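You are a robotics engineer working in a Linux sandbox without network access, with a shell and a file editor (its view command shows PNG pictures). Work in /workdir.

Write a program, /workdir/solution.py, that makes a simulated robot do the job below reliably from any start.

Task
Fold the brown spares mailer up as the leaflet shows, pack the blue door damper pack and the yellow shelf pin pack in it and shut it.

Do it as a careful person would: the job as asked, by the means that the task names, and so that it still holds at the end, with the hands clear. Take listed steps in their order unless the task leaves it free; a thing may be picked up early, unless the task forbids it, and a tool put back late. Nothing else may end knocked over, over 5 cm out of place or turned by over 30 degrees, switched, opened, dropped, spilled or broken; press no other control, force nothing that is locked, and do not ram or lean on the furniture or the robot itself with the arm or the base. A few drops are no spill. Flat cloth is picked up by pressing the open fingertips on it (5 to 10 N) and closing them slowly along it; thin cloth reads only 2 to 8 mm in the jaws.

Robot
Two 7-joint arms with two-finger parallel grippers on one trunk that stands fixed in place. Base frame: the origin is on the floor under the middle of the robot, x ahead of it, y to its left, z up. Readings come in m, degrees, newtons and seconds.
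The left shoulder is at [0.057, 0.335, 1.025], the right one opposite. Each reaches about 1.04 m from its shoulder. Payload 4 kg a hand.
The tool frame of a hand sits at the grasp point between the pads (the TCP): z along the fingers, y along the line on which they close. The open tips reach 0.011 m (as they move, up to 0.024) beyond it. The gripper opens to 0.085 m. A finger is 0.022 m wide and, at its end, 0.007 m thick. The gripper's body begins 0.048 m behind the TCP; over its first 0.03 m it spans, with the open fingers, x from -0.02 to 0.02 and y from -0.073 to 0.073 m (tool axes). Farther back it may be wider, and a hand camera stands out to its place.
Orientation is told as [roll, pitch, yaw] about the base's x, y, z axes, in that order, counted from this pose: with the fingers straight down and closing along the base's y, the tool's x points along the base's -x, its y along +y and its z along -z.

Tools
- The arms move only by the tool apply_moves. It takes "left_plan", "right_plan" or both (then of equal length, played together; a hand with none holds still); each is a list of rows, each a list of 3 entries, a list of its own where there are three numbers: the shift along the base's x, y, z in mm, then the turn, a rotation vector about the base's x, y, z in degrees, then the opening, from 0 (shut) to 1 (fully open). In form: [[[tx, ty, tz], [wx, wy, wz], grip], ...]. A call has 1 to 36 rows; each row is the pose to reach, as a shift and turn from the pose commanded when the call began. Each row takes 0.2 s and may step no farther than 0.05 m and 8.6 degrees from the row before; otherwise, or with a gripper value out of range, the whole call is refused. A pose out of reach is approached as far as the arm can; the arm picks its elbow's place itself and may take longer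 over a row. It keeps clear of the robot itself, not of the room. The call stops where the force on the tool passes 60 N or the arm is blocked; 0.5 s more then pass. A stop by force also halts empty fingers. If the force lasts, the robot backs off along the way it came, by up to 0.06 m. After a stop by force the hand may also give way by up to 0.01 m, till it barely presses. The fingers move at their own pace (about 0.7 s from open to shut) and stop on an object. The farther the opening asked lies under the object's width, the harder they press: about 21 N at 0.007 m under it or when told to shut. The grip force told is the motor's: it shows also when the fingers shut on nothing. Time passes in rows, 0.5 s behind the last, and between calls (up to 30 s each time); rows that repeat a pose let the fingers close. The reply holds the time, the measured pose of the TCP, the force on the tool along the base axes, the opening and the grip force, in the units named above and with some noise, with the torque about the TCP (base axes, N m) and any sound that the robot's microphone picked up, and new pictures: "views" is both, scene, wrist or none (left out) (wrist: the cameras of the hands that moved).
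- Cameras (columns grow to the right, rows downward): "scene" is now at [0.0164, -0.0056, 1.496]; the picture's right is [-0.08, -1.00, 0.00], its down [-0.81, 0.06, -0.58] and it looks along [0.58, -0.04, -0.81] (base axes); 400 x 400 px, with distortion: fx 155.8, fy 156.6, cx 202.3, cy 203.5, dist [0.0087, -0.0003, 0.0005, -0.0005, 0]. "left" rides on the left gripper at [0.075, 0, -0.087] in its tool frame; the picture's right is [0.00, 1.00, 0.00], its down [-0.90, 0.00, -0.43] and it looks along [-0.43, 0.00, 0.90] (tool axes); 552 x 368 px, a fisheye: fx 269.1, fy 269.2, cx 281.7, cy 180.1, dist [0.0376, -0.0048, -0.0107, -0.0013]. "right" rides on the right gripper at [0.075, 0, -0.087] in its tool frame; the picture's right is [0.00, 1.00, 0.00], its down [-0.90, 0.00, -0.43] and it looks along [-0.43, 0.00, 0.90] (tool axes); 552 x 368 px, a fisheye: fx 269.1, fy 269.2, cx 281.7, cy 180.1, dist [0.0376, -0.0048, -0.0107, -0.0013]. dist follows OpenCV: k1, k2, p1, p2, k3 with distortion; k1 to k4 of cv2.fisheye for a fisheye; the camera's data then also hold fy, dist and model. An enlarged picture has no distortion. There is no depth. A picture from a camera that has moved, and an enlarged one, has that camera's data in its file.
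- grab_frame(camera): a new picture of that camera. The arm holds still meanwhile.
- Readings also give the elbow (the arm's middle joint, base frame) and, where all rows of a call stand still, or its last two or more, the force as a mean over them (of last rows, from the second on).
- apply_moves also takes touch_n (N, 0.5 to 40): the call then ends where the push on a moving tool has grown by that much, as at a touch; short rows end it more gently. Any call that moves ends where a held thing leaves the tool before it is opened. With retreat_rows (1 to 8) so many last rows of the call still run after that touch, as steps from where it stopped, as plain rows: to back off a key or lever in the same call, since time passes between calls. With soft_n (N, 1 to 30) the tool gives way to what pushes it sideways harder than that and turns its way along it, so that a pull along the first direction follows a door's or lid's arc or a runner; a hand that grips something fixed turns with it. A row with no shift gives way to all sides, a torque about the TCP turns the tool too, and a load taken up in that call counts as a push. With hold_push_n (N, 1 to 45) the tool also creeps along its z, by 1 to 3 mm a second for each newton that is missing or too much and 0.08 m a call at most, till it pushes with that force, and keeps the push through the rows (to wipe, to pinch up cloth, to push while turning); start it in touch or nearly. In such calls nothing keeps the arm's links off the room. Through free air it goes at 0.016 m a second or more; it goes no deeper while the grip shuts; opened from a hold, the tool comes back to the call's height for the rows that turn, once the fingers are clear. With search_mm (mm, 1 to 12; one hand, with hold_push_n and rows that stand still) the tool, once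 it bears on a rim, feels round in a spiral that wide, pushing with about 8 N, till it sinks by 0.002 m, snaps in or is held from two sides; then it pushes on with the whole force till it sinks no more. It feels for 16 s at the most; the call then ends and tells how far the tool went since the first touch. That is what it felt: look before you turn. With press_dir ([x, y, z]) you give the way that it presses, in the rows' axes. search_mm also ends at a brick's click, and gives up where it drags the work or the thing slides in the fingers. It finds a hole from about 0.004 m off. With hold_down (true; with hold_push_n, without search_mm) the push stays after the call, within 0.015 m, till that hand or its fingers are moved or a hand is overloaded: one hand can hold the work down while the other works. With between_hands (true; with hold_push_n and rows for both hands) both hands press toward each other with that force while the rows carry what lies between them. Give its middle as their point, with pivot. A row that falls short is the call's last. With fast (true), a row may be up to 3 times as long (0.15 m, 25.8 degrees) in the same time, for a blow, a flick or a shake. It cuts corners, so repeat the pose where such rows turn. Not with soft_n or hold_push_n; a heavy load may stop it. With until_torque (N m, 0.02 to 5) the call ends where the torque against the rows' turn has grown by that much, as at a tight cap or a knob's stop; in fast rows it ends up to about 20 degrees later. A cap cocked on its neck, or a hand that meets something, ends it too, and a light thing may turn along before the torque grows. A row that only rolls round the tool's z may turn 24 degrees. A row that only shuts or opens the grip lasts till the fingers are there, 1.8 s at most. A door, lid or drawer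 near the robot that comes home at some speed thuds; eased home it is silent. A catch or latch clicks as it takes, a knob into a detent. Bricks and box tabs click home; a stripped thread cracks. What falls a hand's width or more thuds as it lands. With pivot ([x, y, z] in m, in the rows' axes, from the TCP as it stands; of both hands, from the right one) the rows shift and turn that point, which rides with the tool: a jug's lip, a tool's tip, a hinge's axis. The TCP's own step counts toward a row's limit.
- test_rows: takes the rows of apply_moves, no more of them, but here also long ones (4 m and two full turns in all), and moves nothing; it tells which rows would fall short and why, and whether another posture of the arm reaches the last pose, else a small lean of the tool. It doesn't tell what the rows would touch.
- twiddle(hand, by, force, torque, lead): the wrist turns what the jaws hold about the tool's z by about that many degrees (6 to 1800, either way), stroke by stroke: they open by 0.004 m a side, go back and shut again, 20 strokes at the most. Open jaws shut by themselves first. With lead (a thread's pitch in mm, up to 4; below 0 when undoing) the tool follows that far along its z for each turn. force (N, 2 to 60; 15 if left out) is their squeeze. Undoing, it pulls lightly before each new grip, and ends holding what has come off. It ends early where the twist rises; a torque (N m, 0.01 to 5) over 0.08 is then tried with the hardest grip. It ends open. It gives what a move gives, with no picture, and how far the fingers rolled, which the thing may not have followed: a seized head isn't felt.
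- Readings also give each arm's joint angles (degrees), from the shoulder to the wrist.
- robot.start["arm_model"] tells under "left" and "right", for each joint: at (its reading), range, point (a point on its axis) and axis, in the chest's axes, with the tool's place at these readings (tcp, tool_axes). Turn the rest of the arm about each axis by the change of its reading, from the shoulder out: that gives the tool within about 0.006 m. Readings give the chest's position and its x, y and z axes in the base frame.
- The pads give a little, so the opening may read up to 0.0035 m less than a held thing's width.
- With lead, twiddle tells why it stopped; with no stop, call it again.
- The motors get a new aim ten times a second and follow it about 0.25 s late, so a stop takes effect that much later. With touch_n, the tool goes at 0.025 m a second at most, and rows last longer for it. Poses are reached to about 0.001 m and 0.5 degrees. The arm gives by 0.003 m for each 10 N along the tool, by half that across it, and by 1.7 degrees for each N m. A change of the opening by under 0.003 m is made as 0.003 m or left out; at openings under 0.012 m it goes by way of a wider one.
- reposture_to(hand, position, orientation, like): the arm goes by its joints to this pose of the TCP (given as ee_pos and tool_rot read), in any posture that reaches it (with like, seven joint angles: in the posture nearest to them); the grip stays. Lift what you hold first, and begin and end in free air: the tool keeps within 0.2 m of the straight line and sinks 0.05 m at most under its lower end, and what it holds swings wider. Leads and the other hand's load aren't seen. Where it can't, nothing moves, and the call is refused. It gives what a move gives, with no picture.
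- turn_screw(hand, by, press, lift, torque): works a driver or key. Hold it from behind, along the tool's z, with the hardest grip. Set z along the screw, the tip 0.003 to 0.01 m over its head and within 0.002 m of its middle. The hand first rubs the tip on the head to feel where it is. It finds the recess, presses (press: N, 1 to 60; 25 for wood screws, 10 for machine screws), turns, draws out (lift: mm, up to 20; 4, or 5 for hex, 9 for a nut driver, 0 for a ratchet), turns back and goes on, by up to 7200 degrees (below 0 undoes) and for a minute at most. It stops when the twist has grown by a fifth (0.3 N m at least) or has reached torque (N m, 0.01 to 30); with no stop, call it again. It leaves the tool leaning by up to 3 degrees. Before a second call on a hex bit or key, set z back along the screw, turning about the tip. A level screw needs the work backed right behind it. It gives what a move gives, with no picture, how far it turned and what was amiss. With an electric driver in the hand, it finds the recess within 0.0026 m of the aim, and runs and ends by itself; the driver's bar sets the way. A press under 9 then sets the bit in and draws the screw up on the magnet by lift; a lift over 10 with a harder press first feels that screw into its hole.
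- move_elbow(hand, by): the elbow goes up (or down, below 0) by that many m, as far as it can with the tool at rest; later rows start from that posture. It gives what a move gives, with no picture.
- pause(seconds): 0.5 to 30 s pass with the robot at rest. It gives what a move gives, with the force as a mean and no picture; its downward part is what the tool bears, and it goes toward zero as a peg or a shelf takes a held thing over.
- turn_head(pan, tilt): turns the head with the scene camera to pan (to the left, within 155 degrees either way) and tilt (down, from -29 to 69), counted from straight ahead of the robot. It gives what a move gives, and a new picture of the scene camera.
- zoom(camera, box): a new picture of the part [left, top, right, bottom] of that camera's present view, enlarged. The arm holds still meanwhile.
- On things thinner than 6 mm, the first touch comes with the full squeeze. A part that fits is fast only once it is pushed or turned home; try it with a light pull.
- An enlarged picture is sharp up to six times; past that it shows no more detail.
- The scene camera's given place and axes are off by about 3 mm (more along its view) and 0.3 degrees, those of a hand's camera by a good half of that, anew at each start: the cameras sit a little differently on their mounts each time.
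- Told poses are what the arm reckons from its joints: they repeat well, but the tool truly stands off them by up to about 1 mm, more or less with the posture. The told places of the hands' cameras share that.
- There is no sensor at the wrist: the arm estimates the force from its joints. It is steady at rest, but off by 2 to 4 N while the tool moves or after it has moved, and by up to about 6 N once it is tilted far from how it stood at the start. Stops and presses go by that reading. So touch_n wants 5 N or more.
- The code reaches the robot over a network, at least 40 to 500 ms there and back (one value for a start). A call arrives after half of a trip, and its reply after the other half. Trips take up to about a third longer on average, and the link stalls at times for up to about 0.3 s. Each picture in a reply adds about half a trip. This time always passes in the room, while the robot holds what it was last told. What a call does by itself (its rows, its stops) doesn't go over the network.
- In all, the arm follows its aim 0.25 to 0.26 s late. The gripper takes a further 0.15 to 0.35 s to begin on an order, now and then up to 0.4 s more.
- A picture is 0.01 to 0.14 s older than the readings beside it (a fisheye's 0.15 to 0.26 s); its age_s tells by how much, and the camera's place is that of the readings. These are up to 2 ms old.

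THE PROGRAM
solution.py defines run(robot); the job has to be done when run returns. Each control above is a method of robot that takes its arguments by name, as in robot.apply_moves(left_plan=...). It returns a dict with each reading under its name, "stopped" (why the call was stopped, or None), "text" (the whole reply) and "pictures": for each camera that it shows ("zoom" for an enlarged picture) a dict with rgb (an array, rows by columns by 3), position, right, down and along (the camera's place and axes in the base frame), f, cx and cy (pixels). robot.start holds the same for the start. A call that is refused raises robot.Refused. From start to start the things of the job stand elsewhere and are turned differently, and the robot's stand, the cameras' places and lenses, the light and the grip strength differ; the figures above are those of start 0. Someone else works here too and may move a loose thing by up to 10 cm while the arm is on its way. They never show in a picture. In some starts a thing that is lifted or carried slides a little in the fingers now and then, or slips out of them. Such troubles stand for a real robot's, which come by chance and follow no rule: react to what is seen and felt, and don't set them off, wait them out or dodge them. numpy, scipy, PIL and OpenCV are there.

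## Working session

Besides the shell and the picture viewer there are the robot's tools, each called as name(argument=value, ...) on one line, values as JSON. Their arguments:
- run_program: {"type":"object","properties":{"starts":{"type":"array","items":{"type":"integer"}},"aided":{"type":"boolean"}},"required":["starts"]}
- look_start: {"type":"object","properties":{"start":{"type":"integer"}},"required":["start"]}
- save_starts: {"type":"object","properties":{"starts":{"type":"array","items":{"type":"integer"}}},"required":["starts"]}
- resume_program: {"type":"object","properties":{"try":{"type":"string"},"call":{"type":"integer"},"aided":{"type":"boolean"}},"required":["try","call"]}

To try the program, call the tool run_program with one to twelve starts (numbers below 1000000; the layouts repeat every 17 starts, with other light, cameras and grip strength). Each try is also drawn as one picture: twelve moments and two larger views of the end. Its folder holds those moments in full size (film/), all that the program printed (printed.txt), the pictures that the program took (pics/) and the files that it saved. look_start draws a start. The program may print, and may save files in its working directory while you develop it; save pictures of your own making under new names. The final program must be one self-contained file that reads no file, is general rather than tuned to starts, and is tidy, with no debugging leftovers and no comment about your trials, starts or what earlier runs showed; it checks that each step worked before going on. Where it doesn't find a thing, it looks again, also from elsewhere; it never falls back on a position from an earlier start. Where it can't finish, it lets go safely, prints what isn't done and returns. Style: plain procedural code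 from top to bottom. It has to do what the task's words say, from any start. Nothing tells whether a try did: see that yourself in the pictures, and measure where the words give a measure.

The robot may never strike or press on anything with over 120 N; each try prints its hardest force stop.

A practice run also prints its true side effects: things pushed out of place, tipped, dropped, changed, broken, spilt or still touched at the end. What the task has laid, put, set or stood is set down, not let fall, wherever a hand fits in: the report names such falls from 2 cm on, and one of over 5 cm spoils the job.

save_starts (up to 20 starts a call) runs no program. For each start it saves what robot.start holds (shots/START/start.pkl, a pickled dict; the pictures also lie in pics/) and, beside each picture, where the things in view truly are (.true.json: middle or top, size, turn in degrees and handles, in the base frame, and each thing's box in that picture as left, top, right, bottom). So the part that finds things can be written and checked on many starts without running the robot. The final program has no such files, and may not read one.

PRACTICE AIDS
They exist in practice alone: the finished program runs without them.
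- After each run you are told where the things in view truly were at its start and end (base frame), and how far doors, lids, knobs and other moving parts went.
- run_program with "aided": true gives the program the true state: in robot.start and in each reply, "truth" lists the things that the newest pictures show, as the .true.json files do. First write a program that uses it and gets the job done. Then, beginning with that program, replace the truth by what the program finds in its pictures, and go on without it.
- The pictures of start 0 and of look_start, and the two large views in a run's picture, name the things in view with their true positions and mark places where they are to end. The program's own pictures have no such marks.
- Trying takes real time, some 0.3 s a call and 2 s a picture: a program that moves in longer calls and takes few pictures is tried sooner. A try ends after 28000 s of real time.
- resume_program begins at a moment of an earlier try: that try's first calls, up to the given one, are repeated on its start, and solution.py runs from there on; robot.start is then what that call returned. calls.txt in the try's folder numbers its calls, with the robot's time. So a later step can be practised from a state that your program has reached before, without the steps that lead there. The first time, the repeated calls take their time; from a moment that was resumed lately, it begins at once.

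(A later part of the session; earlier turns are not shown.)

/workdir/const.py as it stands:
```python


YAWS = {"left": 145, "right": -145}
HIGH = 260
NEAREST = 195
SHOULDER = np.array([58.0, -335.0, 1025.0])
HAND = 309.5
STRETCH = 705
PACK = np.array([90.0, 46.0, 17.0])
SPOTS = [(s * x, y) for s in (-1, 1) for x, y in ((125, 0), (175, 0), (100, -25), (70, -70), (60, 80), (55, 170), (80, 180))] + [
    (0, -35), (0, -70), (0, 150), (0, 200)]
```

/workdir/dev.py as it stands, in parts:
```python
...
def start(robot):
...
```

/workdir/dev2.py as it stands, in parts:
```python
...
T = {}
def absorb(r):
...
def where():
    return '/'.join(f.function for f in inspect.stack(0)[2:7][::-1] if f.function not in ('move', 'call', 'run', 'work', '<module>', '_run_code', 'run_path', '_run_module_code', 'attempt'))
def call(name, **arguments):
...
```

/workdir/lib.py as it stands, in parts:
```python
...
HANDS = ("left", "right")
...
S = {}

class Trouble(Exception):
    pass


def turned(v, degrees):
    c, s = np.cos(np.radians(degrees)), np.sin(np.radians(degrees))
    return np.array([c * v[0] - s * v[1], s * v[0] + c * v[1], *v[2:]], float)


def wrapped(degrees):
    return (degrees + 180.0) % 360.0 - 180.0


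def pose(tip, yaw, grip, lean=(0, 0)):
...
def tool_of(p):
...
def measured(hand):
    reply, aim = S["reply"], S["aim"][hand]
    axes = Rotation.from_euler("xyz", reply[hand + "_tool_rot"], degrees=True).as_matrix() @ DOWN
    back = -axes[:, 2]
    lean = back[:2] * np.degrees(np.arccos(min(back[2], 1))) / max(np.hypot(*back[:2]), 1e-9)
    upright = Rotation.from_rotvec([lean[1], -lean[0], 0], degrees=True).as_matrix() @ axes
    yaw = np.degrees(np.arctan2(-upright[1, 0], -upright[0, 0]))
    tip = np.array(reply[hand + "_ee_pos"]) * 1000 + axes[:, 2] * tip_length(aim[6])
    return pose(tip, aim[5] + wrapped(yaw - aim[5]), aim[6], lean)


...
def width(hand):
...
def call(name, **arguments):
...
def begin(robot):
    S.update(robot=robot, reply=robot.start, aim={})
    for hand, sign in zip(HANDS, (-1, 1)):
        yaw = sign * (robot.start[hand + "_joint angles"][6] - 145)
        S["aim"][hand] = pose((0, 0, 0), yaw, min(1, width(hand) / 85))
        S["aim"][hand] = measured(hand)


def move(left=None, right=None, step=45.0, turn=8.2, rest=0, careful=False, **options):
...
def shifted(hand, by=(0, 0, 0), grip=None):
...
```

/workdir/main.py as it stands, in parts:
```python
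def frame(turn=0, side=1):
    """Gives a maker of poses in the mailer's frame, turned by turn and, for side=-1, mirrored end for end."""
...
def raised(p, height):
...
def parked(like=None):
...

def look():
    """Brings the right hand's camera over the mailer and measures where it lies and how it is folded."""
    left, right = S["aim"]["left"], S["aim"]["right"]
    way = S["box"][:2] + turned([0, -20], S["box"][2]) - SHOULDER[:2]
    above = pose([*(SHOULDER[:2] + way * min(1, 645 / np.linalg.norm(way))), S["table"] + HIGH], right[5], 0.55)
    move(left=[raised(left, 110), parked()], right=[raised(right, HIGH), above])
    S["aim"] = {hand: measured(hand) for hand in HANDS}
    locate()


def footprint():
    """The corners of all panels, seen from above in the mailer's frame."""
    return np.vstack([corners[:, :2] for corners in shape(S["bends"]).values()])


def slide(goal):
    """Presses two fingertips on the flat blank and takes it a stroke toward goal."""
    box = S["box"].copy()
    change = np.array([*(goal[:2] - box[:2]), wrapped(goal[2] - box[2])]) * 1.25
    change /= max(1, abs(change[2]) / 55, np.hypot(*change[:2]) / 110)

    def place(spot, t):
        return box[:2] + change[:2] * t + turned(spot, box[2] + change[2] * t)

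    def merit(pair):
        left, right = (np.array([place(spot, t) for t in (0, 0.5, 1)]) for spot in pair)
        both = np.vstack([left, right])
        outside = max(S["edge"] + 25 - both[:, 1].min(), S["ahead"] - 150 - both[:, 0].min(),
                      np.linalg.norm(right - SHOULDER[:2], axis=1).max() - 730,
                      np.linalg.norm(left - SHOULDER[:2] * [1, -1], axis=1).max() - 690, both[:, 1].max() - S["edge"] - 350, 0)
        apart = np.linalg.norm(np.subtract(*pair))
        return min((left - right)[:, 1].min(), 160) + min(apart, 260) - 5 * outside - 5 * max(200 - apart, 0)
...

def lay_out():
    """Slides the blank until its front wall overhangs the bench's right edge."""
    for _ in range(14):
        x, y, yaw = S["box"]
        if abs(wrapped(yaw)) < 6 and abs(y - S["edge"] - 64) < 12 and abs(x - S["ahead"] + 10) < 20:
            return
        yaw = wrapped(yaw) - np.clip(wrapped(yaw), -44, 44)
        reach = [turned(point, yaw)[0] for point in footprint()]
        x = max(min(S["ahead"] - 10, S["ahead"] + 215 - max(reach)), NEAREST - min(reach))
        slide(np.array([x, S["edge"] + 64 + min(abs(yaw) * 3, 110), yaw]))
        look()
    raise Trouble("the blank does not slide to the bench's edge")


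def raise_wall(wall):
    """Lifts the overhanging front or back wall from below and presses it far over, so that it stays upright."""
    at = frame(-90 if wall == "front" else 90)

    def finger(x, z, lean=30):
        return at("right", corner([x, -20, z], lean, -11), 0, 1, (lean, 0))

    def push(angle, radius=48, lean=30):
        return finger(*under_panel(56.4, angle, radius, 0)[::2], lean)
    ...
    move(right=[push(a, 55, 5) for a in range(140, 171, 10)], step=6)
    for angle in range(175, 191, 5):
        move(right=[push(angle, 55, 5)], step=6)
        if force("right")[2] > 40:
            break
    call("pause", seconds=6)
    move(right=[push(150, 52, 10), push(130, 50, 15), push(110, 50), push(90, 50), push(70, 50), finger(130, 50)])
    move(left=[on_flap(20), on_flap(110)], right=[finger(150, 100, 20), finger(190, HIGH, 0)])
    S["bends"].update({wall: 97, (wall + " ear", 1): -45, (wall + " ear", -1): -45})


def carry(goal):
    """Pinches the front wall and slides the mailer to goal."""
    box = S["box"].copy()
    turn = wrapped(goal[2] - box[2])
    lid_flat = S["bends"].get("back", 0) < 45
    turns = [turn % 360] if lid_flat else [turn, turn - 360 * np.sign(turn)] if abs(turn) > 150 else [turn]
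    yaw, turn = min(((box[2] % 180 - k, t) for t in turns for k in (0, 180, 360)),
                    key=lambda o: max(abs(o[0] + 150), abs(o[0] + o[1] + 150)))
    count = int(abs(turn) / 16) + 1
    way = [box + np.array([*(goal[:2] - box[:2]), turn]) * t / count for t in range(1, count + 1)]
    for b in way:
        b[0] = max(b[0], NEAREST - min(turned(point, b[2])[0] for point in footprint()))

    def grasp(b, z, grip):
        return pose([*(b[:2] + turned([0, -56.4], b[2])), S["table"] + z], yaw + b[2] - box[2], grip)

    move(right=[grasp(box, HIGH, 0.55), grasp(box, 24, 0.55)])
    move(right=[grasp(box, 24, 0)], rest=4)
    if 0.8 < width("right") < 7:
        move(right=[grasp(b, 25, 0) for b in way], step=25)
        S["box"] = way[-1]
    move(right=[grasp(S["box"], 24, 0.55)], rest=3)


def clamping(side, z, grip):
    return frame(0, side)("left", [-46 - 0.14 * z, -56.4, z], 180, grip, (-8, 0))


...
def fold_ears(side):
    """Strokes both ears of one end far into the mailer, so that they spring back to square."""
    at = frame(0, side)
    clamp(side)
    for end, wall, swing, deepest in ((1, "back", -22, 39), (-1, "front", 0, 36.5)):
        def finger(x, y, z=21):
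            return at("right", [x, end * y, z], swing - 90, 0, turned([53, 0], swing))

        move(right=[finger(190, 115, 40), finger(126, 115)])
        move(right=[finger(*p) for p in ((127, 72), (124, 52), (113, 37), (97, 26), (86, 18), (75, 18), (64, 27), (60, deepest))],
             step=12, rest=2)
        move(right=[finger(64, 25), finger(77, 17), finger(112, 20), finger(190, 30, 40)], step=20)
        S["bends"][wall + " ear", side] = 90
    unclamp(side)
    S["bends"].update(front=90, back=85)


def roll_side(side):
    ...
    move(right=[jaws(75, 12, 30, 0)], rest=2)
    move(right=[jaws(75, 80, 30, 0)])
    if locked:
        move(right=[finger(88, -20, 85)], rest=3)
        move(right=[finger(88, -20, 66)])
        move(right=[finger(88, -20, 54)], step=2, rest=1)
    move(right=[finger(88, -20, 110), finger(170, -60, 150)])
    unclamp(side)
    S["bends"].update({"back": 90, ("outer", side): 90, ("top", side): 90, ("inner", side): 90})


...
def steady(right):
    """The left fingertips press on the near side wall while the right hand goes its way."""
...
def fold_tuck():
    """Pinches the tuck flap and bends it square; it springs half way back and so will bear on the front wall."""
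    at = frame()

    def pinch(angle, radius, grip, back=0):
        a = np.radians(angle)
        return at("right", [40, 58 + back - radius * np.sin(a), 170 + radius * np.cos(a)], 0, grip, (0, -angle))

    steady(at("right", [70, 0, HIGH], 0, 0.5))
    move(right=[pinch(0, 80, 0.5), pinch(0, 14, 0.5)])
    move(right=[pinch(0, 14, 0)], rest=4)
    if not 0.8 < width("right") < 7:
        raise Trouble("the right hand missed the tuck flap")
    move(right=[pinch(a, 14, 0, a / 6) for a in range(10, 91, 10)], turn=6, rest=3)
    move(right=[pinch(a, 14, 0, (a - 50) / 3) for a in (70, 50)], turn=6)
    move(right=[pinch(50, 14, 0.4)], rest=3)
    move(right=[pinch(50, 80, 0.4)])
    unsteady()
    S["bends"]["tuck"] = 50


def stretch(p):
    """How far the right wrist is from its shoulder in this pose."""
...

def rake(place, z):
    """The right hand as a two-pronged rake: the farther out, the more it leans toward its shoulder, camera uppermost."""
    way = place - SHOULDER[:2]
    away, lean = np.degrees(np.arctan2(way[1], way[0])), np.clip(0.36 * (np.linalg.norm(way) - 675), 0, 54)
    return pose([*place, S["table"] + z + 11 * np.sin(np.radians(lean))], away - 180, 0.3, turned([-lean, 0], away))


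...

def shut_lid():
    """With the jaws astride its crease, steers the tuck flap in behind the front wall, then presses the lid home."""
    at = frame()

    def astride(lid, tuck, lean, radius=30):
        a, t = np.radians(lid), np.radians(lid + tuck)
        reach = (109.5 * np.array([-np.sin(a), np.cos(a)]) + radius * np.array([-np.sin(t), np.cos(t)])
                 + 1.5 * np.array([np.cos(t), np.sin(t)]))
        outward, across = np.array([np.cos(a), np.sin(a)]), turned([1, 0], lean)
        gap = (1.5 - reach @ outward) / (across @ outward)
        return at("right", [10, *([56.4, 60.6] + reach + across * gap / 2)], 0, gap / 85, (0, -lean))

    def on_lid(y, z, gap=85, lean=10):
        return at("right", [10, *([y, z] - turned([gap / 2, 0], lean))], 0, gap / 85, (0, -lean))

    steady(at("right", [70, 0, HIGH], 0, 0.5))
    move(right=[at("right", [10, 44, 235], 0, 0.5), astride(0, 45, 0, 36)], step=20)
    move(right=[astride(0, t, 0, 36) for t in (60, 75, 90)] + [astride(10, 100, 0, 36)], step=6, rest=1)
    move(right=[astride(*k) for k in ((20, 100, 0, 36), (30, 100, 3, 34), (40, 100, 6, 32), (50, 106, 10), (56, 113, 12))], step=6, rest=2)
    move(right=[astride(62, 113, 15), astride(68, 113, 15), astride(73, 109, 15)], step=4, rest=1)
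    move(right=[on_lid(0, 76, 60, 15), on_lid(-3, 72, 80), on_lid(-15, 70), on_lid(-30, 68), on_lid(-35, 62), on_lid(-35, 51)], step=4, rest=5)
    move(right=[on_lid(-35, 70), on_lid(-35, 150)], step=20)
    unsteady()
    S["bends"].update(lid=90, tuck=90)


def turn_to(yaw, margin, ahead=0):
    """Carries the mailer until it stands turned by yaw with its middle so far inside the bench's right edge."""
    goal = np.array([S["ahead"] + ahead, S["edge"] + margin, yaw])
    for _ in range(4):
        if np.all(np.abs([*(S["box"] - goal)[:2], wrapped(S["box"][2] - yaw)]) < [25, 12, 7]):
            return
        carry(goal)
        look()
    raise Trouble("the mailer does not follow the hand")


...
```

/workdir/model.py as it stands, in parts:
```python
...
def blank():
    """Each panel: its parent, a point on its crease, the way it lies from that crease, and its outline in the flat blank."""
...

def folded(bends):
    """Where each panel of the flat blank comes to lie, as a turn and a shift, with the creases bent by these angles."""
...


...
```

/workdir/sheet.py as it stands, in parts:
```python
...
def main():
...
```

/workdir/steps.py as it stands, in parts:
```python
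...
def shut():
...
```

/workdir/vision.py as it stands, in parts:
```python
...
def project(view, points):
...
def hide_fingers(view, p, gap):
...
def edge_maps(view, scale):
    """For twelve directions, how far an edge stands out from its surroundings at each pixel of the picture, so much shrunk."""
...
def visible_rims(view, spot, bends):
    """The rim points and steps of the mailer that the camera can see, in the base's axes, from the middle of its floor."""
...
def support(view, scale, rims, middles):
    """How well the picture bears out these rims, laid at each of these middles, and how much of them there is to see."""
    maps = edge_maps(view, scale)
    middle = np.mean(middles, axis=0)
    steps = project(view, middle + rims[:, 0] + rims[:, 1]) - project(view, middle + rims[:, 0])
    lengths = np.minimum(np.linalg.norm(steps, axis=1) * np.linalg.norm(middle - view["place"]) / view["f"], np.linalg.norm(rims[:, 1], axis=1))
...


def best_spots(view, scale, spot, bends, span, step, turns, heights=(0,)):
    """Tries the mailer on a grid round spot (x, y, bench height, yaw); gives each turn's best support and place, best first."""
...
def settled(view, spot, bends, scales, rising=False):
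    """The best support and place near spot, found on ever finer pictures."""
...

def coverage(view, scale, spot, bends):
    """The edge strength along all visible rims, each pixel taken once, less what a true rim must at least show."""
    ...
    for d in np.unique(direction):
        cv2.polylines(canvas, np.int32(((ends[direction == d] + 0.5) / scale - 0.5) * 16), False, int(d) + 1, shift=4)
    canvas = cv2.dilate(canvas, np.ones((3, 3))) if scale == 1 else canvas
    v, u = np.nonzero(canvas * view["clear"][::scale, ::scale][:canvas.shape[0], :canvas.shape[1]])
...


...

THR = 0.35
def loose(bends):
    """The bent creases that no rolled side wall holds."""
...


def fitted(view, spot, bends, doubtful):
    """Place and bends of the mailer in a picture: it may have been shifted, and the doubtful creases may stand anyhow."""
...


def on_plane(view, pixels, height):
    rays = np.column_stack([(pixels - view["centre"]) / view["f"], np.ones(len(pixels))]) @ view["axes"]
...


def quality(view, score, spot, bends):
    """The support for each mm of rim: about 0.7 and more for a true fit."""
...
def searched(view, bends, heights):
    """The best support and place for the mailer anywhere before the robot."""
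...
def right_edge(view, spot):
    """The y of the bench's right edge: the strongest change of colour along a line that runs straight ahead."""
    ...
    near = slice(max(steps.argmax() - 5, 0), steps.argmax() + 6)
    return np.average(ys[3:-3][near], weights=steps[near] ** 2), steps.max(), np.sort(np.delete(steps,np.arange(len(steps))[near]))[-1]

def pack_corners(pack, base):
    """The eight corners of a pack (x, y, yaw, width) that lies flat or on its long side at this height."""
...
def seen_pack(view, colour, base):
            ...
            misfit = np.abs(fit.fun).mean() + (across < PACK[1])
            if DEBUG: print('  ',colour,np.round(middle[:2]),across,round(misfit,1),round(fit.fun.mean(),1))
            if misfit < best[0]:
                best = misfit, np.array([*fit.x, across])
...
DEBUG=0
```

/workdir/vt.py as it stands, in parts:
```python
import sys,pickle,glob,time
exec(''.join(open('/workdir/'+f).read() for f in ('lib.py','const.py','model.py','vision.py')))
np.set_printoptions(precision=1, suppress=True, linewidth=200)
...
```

```bash
cd /workdir && cp main.py main_031.py && python3 - <<'E'
v=open('vision.py').read()
v=v.replace("DEBUG=0\n","").replace("            if DEBUG: print('  ',colour,np.round(middle[:2]),across,round(misfit,1),round(fit.fun.mean(),1))\n","")
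v=v.replace("THR = 0.35\n","").replace("- THR)","- 0.35)")
v=v.replace(", steps.max(), np.sort(np.delete(steps,np.arange(len(steps))[near]))[-1]"," if steps.max() > 0.04 else None")
v=v.replace("def coverage(view, scale, spot, bends):","def coverage(view, spot, bends):").replace('''    maps = edge_maps(view, scale)
    rims = visible_rims(view, spot, bends)
    ends''','''    maps = edge_maps(view, 1)
    rims = visible_rims(view, spot, bends)
    ends''').replace("np.int32(((ends[direction == d] + 0.5) / scale - 0.5) * 16)","np.int32(ends[direction == d] * 16)")
a=v.index("    canvas = cv2.dilate(canvas"); b=v.index("def loose")
v=v[:a]+'''    canvas = cv2.dilate(canvas, np.ones((3, 3))) * view["clear"]
    v, u = np.nonzero(canvas)
    return (maps[canvas[v, u] - 1, v, u] - 0.35).sum()


def best_bend(view, spot, bends, names, angles):
    """The angle of these creases that the picture bears out best; of near equals, the nearest to the one expected."""
    def merit(angle):
        return coverage(view, spot, {**bends, **dict.fromkeys(names, angle)}) - 0.2 * abs(angle - bends.get(names[0], 0))
    return dict.fromkeys(names, float(max(angles, key=merit)))


'''+v[b:]
a=v.index("def fitted"); b=v.index("def on_plane")
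v=v[:a]+'''def fitted(view, spot, bends, doubtful, rising):
    """Support, place and bends of the mailer in a picture: it may have been shifted, and the doubtful creases may stand anyhow."""
    bends = dict(bends)
    starts = [spot] + [s for _, s in best_spots(view, 4, spot, bends, 130, 5, range(-45, 46, 3))[:4]]
    spot = max((settled(view, s, bends, (3, 2, 1), rising) for s in starts), key=lambda f: f[0])[1]
    for names in doubtful:
        bends.update(best_bend(view, spot, bends, names, np.arange(*CREASE_LIMITS[kind(names[0])][:2], 2)))
    for stride in (2, 1, 1):
        for name in loose(bends):
            bends.update(best_bend(view, spot, bends, [name], bends[name] + stride * np.arange(-4, 5)))
        score, spot = settled(view, spot, bends, (1,), rising)
    return score, spot, bends


'''+v[b:]
v=v.replace('"""How well the picture bears out these rims, laid at each of these middles, and how much of them there is to see."""','"""How well the picture bears out these rims, laid at each of these middles."""')
open('vision.py','w').write(v)

m=open('model.py').read()
m=m.replace('''def folded(bends):''','''def kind(crease):
    return crease if isinstance(crease, str) else crease[0]


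def folded(bends):''')
open('model.py','w').write(m)

c=open('const.py').read()
c+='''# The angles that a crease can take, then those at which it counts as folded.
CREASE_LIMITS = {"front": (0, 125, 72, 115), "back": (0, 125, 72, 115), "front ear": (-70, 125, 65, 120), "back ear": (-70, 125, 65, 120),
                 "outer": (0, 93, 80, 100), "top": (0, 105, 72, 108), "inner": (0, 105, 81, 108), "wing": (0, 125, 70, 115),
                 "tuck": (0, 125, 36, 80), "lid": (-20, 95, 84, 100)}
'''
open('const.py','w').write(c)

l=open('lib.py').read()
l=l.replace('''class Trouble(Exception):
    pass
''','''class Trouble(Exception):
    """A motion went wrong; the hands back off and it is tried again."""


class Unfinished(Exception):
    """A step cannot be done."""
''').replace('''def wrapped(''','''def heading(v):
    return np.degrees(np.arctan2(v[1], v[0]))


def wrapped(''').replace("yaw = np.degrees(np.arctan2(-upright[1, 0], -upright[0, 0]))","yaw = heading(-upright[:, 0])").replace("S.update(robot=robot, reply=robot.start, aim={})","S.update(robot=robot, reply=robot.start, aim={}, bends={}, packs={}, offset=np.zeros(3))")
open('lib.py','w').write(l)

s=open('main.py').read()
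def cut(s,a,b,new): 
    i=s.index(a); j=s.index(b,i) if b else len(s); return s[:i]+new+s[j:]
s=cut(s,'def look():','def footprint','''def hand_view():
    S["aim"] = {hand: measured(hand) for hand in HANDS}
    camera = S["robot"].start["pictures"]["right"]
    half = 0.52 * camera["f"]
    shot = call("zoom", camera="right", box=[round(camera["cx"] - half), 0, round(camera["cx"] + half), round(2 * half)])
    view = as_view(shot["pictures"]["zoom"], S["offset"])
    hide_fingers(view, S["aim"]["right"], width("right"))
    return view


def head_view(target, angle):
    """Turns the head to the target and enlarges what lies within this angle of it."""
    way = target - np.array(S["robot"].start["pictures"]["scene"]["position"]) * 1000
    tilt = np.clip(heading([np.hypot(*way[:2]), -way[2]]), 0, 68)
    camera = call("turn_head", pan=float(heading(way)), tilt=float(tilt))["pictures"]["scene"]
    half = camera["f"] * np.tan(np.radians(angle))
    middle = project(as_view(camera), target)
    return as_view(call("zoom", camera="scene", box=np.round([*(middle - half), *(middle + half)]).astype(int).tolist())["pictures"]["zoom"])


def clear_view():
    """Takes the right hand out of the head's sight of the bench."""
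    right = S["aim"]["right"]
    move(right=[raised(right, HIGH), pose([400, S["edge"] - 230, S["table"] + HIGH + 60], right[5], 0)])


def sighted(yaw, doubtful=(), rising=False):
    """Holds the right hand's camera over the mailer; gives the fit's quality, the mailer's place, its bends and the picture."""
    left, right = S["aim"]["left"], S["aim"]["right"]
    way = S["box"][:2] + turned([0, -20], S["box"][2]) - SHOULDER[:2]
    above = pose([*(SHOULDER[:2] + way * min(1, 645 / np.linalg.norm(way))), S["table"] + HIGH], np.clip(yaw, -315, 25), 0)
    move(left=[raised(left, 110), raised(parked(), left[2] - S["table"]), parked()], right=[raised(right, HIGH), above])
    view = hand_view()
    score, spot, bends = fitted(view, np.insert(S["box"], 2, S["table"]), S["bends"], doubtful, rising)
    return quality(view, score, spot, bends), spot, bends, view


def look(doubtful=()):
    """Measures where the mailer lies and how it is folded; looks again, from elsewhere, until the picture bears that out."""
    for swing in (0, 0, 30, -30, 0):
        standing = S["bends"].get("back", 0) > 45
        yaw = YAWS["right"] + wrapped(S["box"][2] - 270 - YAWS["right"]) if standing else S["aim"]["right"][5]
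        fit, spot, bends, S["view"] = sighted(yaw + swing, doubtful)
        place = np.delete(spot, 2)
        centred = np.all(np.abs(place - S["box"]) < [45, 45, 25])
        if fit > 0.3:
            S["box"] = place
        else:
            clear_view()
            view = head_view(np.array([*S["box"][:2], S["table"]]), 25)
            S["box"] = np.delete(searched(view, S["bends"], [S["table"]])[1], 2)
        if fit > 0.45 and centred:
            S["bends"] = bends
            return
        if fit <= 0.45 and standing and ["lid"] not in doubtful:
            doubtful = [["lid"], *doubtful]
    raise Unfinished("the mailer is not seen clearly")


def scan_for_packs(colours):
    """Finds these packs roughly with the head's camera."""
    for x, y, angle in ((800, 240, 19), (650, 240, 30), (850, 120, 16), (850, 360, 16)):
        view = head_view(np.array([x, S["edge"] + y, S["table"]]), angle)
        found = {colour: seen_pack(view, colour, S["table"]) for colour in colours}
        S["packs"].update({colour: pack for colour, (misfit, pack) in found.items() if misfit < 6.5})
        colours = [colour for colour, (misfit, _) in found.items() if misfit >= 6.5]
        if not colours:
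            return
    raise Unfinished(f"the {colours[0]} pack is not found")


def calibrate():
    """Feels the bench's height and finds how the hand's camera sits, from two opposite views of the flat blank."""
    for _ in range(4):
        spots = []
        for yaw in (0, -180):
            fit, spot, _, view = sighted(yaw, rising=True)
            if fit > 0.45:
                spots.append(spot)
                S.update(box=np.delete(spot, 2), table=spot[2])
        if len(spots) == 2 and np.linalg.norm((spots[1] - spots[0])[:3]) < 14:
            break
    else:
        raise Unfinished("the blank is not seen clearly")
    middle = np.mean(spots, axis=0)
    move(right=[pose([*middle[:2], middle[2] + 20], -180, 0)])
    if move(right=[pose([*middle[:2], middle[2] - 14], -180, 0)], step=3, careful=True, touch_n=6):
        raise Unfinished("the bench is not felt under the blank")
    S["table"] = S["aim"]["right"][2] - 3
    S["offset"] = view["axes"] @ ([*middle[:2], S["table"]] - np.array([*spots[1][:2], middle[2]]))


def survey():
    """Lifts the hands out of the way and finds the blank, the bench's right edge and the packs."""
    paths = {}
    for hand, y, yaw in (("left", 450, S["aim"]["left"][5]), ("right", -450, S["aim"]["right"][5])):
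        top = shifted(hand, (0, 0, max(1190 - S["aim"][hand][2], 0)))
        paths[hand] = [top, pose([330, y, 1190], yaw, 0)]
    move(**paths)
    for x, y in ((600, 30), (600, -200), (600, 250), (450, 0)):
        view = head_view(np.array([x, y, 750]), 31)
        score, spot = searched(view, {}, range(650, 851, 50))
        if quality(view, score, spot, {}) > 0.6 and right_edge(view, spot) is not None:
            break
    else:
        raise Unfinished("the blank is not found")
    S.update(box=np.delete(spot, 2), table=spot[2], edge=right_edge(view, spot))
    scan_for_packs(["blue", "yellow"])
    S["ahead"] = np.clip(min(pack_corners(pack, 0)[:, 0].min() for pack in S["packs"].values()) - 235, 425, 545)
    move(left=[raised(parked(), 1190 - S["table"]), parked()])
    calibrate()
    S["edge"] = right_edge(view, np.array([*spot[:2], S["table"]])) or S["edge"]
    look()


''')
s=cut(s,'def slide(goal):','    change = ','''def slide(goal):
    """Presses two fingertips on the flat blank and takes it a stroke toward goal, turning it clear of the robot and the packs."""
    box = S["box"].copy()
    yaw = wrapped(box[2] - goal[2])
    yaw -= np.clip(yaw, -44, 44)
    reach = [turned(point, goal[2] + yaw)[0] for point in footprint()]
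    x = max(min(goal[0], S["ahead"] + 215 - max(reach)), NEAREST - min(reach))
    goal = np.array([x, goal[1] + min(abs(yaw) * 3, 110), goal[2] + yaw])
''')
s=cut(s,'def lay_out():','def raise_wall','')
s=s.replace('''    S["bends"].update({wall: 97, (wall + " ear", 1): -45, (wall + " ear", -1): -45})
''','''    S["bends"].update({wall: 97, (wall + " ear", 1): -45, (wall + " ear", -1): -45})
    if wall == "back":
        S["bends"].update(front=84, lid=-4)
''')
s=cut(s,'''    if 0.8 < width("right") < 7:
        move(right=[grasp(b, 25''','def clamping','''    if not 0.8 < width("right") < 7:
        raise Trouble("the right hand missed the front wall")
    move(right=[grasp(b, 25, 0) for b in way], step=25, careful=True)
    hand = S["aim"]["right"]
    reached = box[2] + hand[5] - yaw
    S["box"] = np.array([*(hand[:2] + turned([0, 56.4], reached)), wrapped(reached)])
    S["bends"]["front"] = 90
    move(right=[grasp([*S["box"][:2], reached], 24, 0.55)], rest=3)


''')
s=s.replace("return pose([*(b[:2] + turned([0, -56.4], b[2]))","return pose([*(b[:2] + turned([0, -56.4], b[2]))")
s=cut(s,'''        def finger(x, y, z=21):''','''        S["bends"][wall + " ear", side] = 90''','''        def finger(x, y, z=21, share=1):
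            return at("right", [x, end * y, z], swing * share - 90, 0, turned([53, 0], swing * share))

        if is_folded((wall + " ear", side)):
            continue
        move(right=[finger(190, 115, 40, 0), finger(124, 115, 13, 0)])
        move(right=[finger(125, 85, 13, 0), finger(130, 68, 13, 0), finger(127, 52, 13, 0), finger(114, 37, 16, 0.5)]
             + [finger(*p) for p in ((97, 26), (86, 18), (75, 18), (64, 27), (60, deepest))], step=12, rest=2)
        move(right=[finger(64, 25), finger(77, 17), finger(112, 20), finger(190, 30, 40)], step=20)
''')
s=s.replace("def clamping(",'''def is_folded(crease):
    low, high = CREASE_LIMITS[kind(crease)][2:]
    return low <= S["bends"].get(crease, 0) <= high


def clamping(''')
s=s.replace('S["bends"].update(front=90, back=85)','S["bends"].update(front=90, back=83)')
s=s.replace('''    S["bends"].update({"back": 90, ("outer", side): 90, ("top", side): 90, ("inner", side): 90})''','''    S["bends"].update(dict.fromkeys(["front", "back"] + [(name, side) for name in ("front ear", "back ear", "outer", "top", "inner")], 90))''')
s=cut(s,'def rake(','def shut_lid','''def room(points, radii, colour):
    """The least gap between these balls and the mailer or the other pack."""
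    blocks = [(S["box"], (0, 0, 30), (95, 58, 30)), (S["box"], (0, 32, 135), (85, 30, 75))]
    blocks += [(pack, (0, 0, 0), PACK * [0.5, 0.5, 1]) for other, pack in S["packs"].items() if other != colour]
    gaps = []
    for place, middle, half in blocks:
        local = (points - [*place[:2], S["table"]]) @ cv2.Rodrigues(np.radians([0, 0, place[2]]))[0] - middle
        gaps.append((np.linalg.norm(np.maximum(np.abs(local) - half, 0), axis=1) - radii).min())
    return min(gaps)


def hand_room(p, colour):
    place, axes = tool_of(p)
    half = p[6] * 42.5
    balls = np.array([(0, s * (half + y), z, r) for s in (1, -1) for y, z, r in ((5, 10, 11), (12, -32, 22))]
                     + [(0, 0, -75, 42), (0, 0, -130, 48), (0, 0, -190, 48), (72, 0, -85, 30), (-40, 0, -85, 25)])
    return room(place + balls[:, :3] @ axes.T, balls[:, 3], colour)


def rake(place, z, way):
    """The right hand as a two-pronged rake. Far out it leans toward its shoulder, which lets it turn less toward its way."""
    away = heading(place - SHOULDER[:2])
    lean = np.clip(0.36 * (np.linalg.norm(place - SHOULDER[:2]) - 675), 0, 54)
    slant = np.sin(np.radians(lean))
    limit = np.degrees(np.arcsin(0.18 / max(slant, 0.18)))
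    swing = np.clip(wrapped(2 * (heading(way) - away)) / 2, -limit, limit)
    z += slant * (11 + 16 * abs(np.sin(np.radians(swing))))
    return pose([*place, S["table"] + z], away + swing - 180, 0.3, turned([-lean, 0], away))


def grasping(colour, z, gap):
    """Of the two poses that take the pack across its width, leaning along its length, the better one, and what it lacks in reach and room."""
    pack = S["packs"][colour]

    def along(way, z, gap):
        return pose([*pack[:2], S["table"] + z], YAWS["right"] + wrapped(way - 180 - YAWS["right"]), (pack[3] + gap) / 85, turned([18, 0], way))

    def lack(way):
        return max(stretch(along(way, 7, 22)) - STRETCH, 5 - min(hand_room(along(way, z, 22), colour) for z in (7, 70)))

    way = min((pack[2], pack[2] + 180), key=lack)
    return along(way, z, gap), lack(way)


def look_for(colour):
    """Points the right hand at the place where this pack was last seen and measures it; failing that, the head looks."""
    for trial in range(4):
        way = S["packs"][colour][:2] - SHOULDER[:2]
        away, distance = heading(way), np.linalg.norm(way)
        lean = heading([HIGH, max(distance - 680, 0)])
        place = SHOULDER[:2] + turned([min(distance - 20, 640), 0], away)
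        move(right=[raised(S["aim"]["right"], HIGH - 20), pose([*place, S["table"] + HIGH - 20], away - 180 + 25 * (trial == 2), 0.8, turned([-lean, 0], away))])
        view = hand_view()
        found = {name: seen_pack(view, name, S["table"]) for name in S["packs"]}
        before = S["packs"][colour]
        S["packs"].update({name: pack for name, (misfit, pack) in found.items() if misfit < 2.6})
        if found[colour][0] >= 2.6:
            clear_view()
            scan_for_packs([colour])
        elif np.linalg.norm(S["packs"][colour][:2] - before[:2]) < 90:
            return
    raise Unfinished(f"the {colour} pack is not seen clearly")


def draw_near(colour):
    """Rakes a pack that cannot be taken where it lies one straight stroke toward the free place beside the mailer."""
    pack = S["packs"][colour]
    size = np.array([PACK[0], pack[3]])

    def stroke(direction, length):
        way = turned([1, 0], direction)
        skew = abs(wrapped(2 * (direction + rake(pack[:2], 4, way)[5] * -1)) / 2)
        depth = np.abs(turned(way, -pack[2])) @ size / 2
        behind = pack[:2] - way * (depth + 27 + 10 * np.sin(np.radians(2 * skew)) + skew / 15)
        return way, skew, np.linspace(behind, pack[:2] + way * (length - 45), 8), pack[:2] + way * length

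    def cost(choice):
        way, skew, track, end = stroke(*choice)
        poses = [rake(place, 4, way) for place in track]
        middles = np.column_stack([np.linspace(pack[:2], end, 8)[2:], np.full(6, S["table"] + 8)])
        return (np.linalg.norm(end - S["box"][:2] - (180, -110)) + 20 * max(stretch(poses[0]) - 726, 0)
                + 10 * max(8 - min(hand_room(p, colour) for p in poses), 0) + 4 * max(-room(middles, 55, colour), 0)
                + 10 * max(S["edge"] + 70 - end[1], end[1] - S["edge"] - 420, 0) + max(skew - 15, 0) * choice[1] / 40)

    way, _, track, end = stroke(*min(product(range(0, 360, 10), (50, 90, 130, 170, 210, 250, 290, 340)), key=cost))
    over = PACK[1] + PACK[2] - pack[3] + 11
    move(right=[rake(pack[:2], 90, way), rake(pack[:2], over, way), rake(track[0], over, way)], step=30)
    if move(right=[rake(track[0], 4, way)], step=5, careful=True, touch_n=10):
        move(right=[rake(place, 4, way) for place in track[1:]], step=20)
        S["packs"][colour] = np.array([*end, *pack[2:]])
    move(right=[shifted("right", (*(-8 * way), 60))])


def put_in(colour, x):
    """Takes the pack and sets it down in the mailer; the first one is pushed on toward the near end."""
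    at = frame()
    across = S["packs"][colour][3]

    def inside(x, z, gap=-5):
        return at("right", [x, 4 - 0.15 * (z - 10), z], -90, (across + gap) / 85, (0, -18))

    def holding():
        return abs(width("right") - across + 1) < 4

    move(right=[grasping(colour, z, 22)[0] for z in (HIGH - 20, 70, 30)], step=35)
    if not move(right=[grasping(colour, 6, 22)[0]], step=5, careful=True, touch_n=10):
        raise Trouble("a finger came down on something")
    move(right=[grasping(colour, 6, -5)[0]], rest=4)
    way = [grasping(colour, 35, -5)[0]] + [at("right", p, -90, (across - 5) / 85, (0, -18)) for p in ((165, -90, 35), (165, -90, 82), (60, -35, 82))]
    if holding() and move(right=way + [inside(x, 82)], step=30, turn=7, careful=True):
        move(right=[inside(x, 8.5)], step=5, careful=True, touch_n=9)
    if not holding():
        raise Trouble(f"the {colour} pack is not in the fingers")
    if S["aim"]["right"][2] > S["table"] + 32:
        move(right=[raised(S["aim"]["right"], 82)] + way[::-1], step=30, turn=7, careful=True)
        move(right=[grasping(colour, 6, -5)[0]], step=5, careful=True, touch_n=9)
        raise Trouble(f"the {colour} pack met the mailer's rim and is put back")
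    move(right=[shifted("right", grip=(across + 8) / 85)], rest=3)
    move(right=[inside(x, 52, 8)], step=15)
    if x < 0:
        move(right=[inside(0, 52, -across), inside(28, 52, -across)], rest=1)
        move(right=[inside(28, 10, -across), inside(-17, 10, -across), inside(-5, 12, -across)], step=10, careful=True)
    move(right=[inside(0, 70, 0), at("right", [0, -50, 110], -90, 0.55, (0, -18)), at("right", [0, -60, HIGH], -90, 0.55)])


def is_packed(colour):
    """Whether the last look shows this pack lying within the mailer's walls."""
    misfit, pack = min((seen_pack(S["view"], colour, S["table"] + z) for z in (3, 3 + PACK[2])), key=lambda found: found[0])
    if misfit < 4:
        S["packs"][colour] = pack
    return misfit < 4 and np.all(np.abs(turned(pack[:2] - S["box"][:2], -S["box"][2])) < [75, 35])


''')
s=cut(s,'''    steady(at("right", [70, 0, HIGH], 0, 0.5))
    move(right=[at("right", [10, 44, 235]''','''    move(right=[astride(62''','''    stages = [k for k in ((0, 90, 0, 36), (10, 100, 0, 36), (20, 100, 0, 36), (30, 100, 3, 34), (40, 100, 6, 32), (50, 106, 10, 30), (56, 113, 12, 30))
              if k[0] > min(S["bends"]["lid"], 55) - 6]
    lid, tuck, lean, radius = stages[0]
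    squeeze = [astride(lid, t, lean, radius) for t in np.linspace(S["bends"]["tuck"] - 5, tuck, 4)]
    steady(at("right", [70, 0, HIGH], 0, 0.5))
    move(right=[raised(squeeze[0], 235), squeeze[0]], step=20)
    move(right=squeeze[1:] + [astride(*k) for k in stages[1:]], step=6, rest=2)
''')
s=cut(s,'def turn_to(',None,'''def back_off():
    """Opens both hands a little, draws them back along their fingers and lifts them."""
    S["aim"] = {hand: measured(hand) for hand in HANDS}
    move(**{hand: [shifted(hand, grip=min(width(hand) / 85 + 0.15, 1))] for hand in HANDS}, rest=3, careful=True)
    move(**{hand: [shifted(hand, -70 * tool_of(S["aim"][hand])[1][:, 2])] for hand in HANDS}, step=20, careful=True)
    move(**{hand: [raised(S["aim"][hand], HIGH)] for hand in HANDS}, step=30, careful=True)


def attempt(motion, *arguments):
    try:
        motion(*arguments)
    except (Trouble, S["robot"].Refused) as trouble:
        print("Backing off:", trouble)
        back_off()


def bring(yaw, margin, ahead=0):
    """Moves the mailer until it stands turned by yaw with its middle so far inside the bench's right edge."""
    goal = np.array([S["ahead"] + ahead, S["edge"] + margin, yaw])
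    for _ in range(14):
        if np.all(np.abs([*(S["box"] - goal)[:2], wrapped(S["box"][2] - yaw)]) < [22, 12, 6]):
            return
        attempt(carry if is_folded("front") else slide, goal)
        look()
    raise Unfinished("the mailer does not follow the hands")


def fold(station, motion, arguments, creases):
    """Brings the mailer to its station and works on these creases until a look shows them folded."""
    for _ in range(3):
        bring(*station)
        attempt(motion, *arguments)
        look(creases)
        if all(is_folded(crease) for group in creases for crease in group):
            return
    raise Unfinished("the card does not stay folded")


def pack_up(colour, x):
    for _ in range(9):
        bring(*PACKING)
        look_for(colour)
        if grasping(colour, 6, 22)[1] > 0:
            attempt(draw_near, colour)
        else:
            attempt(put_in, colour, x)
        look()
        if is_packed(colour):
            return
    raise Unfinished(f"the {colour} pack does not get into the mailer")


def steps():
    """The job in the leaflet's order."""
    ends = {-1: "left", 1: "right"}
    yield "finding the things", survey, ()
    yield "the front wall", fold, ((0, 64, -10), raise_wall, ["front"], [["front"]])
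    yield "the back wall", fold, ((180, 80), raise_wall, ["back"], [["back"]])
    for s in (-1, 1):
        yield f"the {ends[s]} ears", fold, ((-90 * s, 150), fold_ears, [s], [[("front ear", s)], [("back ear", s)]])
    for s in (1, -1):
        yield f"the {ends[s]} side wall", fold, ((-90 * s, 150), roll_side, [s], [[("outer", s), ("top", s), ("inner", s)], [("inner", s)]])
    for s in (-1, 1):
        yield f"the {ends[s]} lid wing", fold, ((-90 * s, 150, -20 - 20 * s), fold_wing, [s], [[("wing", s)]])
    yield "the tuck flap", fold, (PACKING, fold_tuck, [], [["tuck"]])
    yield "packing the blue pack", pack_up, ("blue", -18)
    yield "packing the yellow pack", pack_up, ("yellow", 19)
    yield "shutting the lid", fold, (PACKING, shut_lid, [], [["lid"]])


def run(robot):
    begin(robot)
    todo = list(steps())
    try:
        while todo:
            _, step, arguments = todo[0]
            step(*arguments)
            todo.pop(0)
        print("The mailer is folded, packed and shut.")
    except (Unfinished, Trouble, robot.Refused) as reason:
        if "table" in S:
            back_off()
        print(f"Stopped: {reason}. Not done:", ", ".join(name for name, _, _ in todo))
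''')
s=s.replace("skew = abs(wrapped(2 * (direction + rake(pack[:2], 4, way)[5] * -1)) / 2)","skew = abs(wrapped(2 * (direction - rake(pack[:2], 4, way)[5])) / 2)")
open('main.py','w').write(s)
c=open('const.py').read().replace("PACK = ","PACKING = (0, 220, -60)\nPACK = ",1); open('const.py','w').write(c)
E
cat > mk2.sh <<'E'
#!/bin/bash
cd /workdir; cat lib.py const.py model.py vision.py main.py "$@" > solution.py; python3 -m py_compile solution.py && echo built
E
cat > dev3.py <<'E'


NAMES={'front wall':'front','back wall':'back','lid':'lid','tuck flap':'tuck'}
for w_,s_ in (('left',-1),('right',1)):
    NAMES.update({f'{w_} front ear':('front ear',s_),f'{w_} back ear':('back ear',s_),f'{w_} outer wall':('outer',s_),f'{w_} wall top':('top',s_),f'{w_} inner wall':('inner',s_),f'{w_} lid wing':('wing',s_)})
def note(*a):
    with open('looks.txt','a') as f: print(S.get('n'),f"{S['reply']['clock']:.0f}s",*a,file=f)
def nm(k): return k if isinstance(k,str) else ''.join(w[0] for w in k[0].split())+'%+d'%k[1]
def keep(tag, pics, **more):
    S['k'] = S.get('k', 0) + 1
    pickle.dump(dict(tag=tag, n=S['n'], pics=pics, truth=dict(T), reply={k: v for k, v in S['reply'].items() if k not in ('pictures', 'truth')},
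        state={k: S[k] for k in ('box', 'bends', 'edge', 'table', 'ahead', 'packs', 'aim', 'offset') if k in S}, **more), open(f'look{S["k"]:02d}.pkl', 'wb'))
_as_view, _fitted, _seen_pack, _run, _survey = as_view, fitted, seen_pack, run, survey
def as_view(shot, *a):
    if shot['f'] > 230: keep(where(), dict(zoom=shot) if a else dict(scene=shot))
    return _as_view(shot, *a)
def fitted(view, spot, bends, doubtful, rising):
    score, new, b = r = _fitted(view, spot, bends, doubtful, rising)
    m = T.get('brown spares mailer'); true = {NAMES[n]: t['now'] for n, t in T.items() if n in NAMES}
    err = '' if not m else np.array([*turned(new[:2] - np.array(m['centre'][:2]) * 1000, -new[3]), new[2] - 730, wrapped(new[3] - m['yaw'])])
    note(f"#{S['k']}", where()[:34], 'q%.2f' % quality(view, *r), np.round(new).astype(int), 'err', err, ' '.join(f"{nm(k)}={b[k]:.0f}" + (f"/{true[k]:.0f}" if k in true else '') for k in b if any(k in g for g in doubtful) or abs(b[k] - true.get(k, b[k])) > 7))
    return r
def seen_pack(view, colour, base):
    m, p = r = _seen_pack(view, colour, base); t = [x for n, x in T.items() if n.startswith(colour)]
    if m < 7: note(f"#{S['k']}", where()[:34], colour, 'm%.1f' % m, np.round(p).astype(int), *([np.array([*(p[:2] - np.array(t[0]['centre'][:2]) * 1000), wrapped(2 * (p[2] - t[0]['yaw'])) / 2])] if t else []))
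    return r
def survey():
    _survey(); note('table %.1f edge %.0f ahead %.0f offset' % (S['table'], S['edge'], S['ahead']), S['offset'], 'true edge', round(T['mailer leaflet']['centre'][1] * 1000 - 530) if T else '')
def run(robot):
    absorb(robot.start); t0 = time.time(); _run(robot); note('real', round(time.time() - t0))
E
sed -i "s/'attempt'))/'attempt', 'fold', 'as_view', 'fitted', 'seen_pack', 'sighted'))/; s/inspect.stack(0)\[2:7\]/inspect.stack(0)[2:9]/" dev2.py
./mk2.sh dev2.py dev3.py
```

```text
built
```

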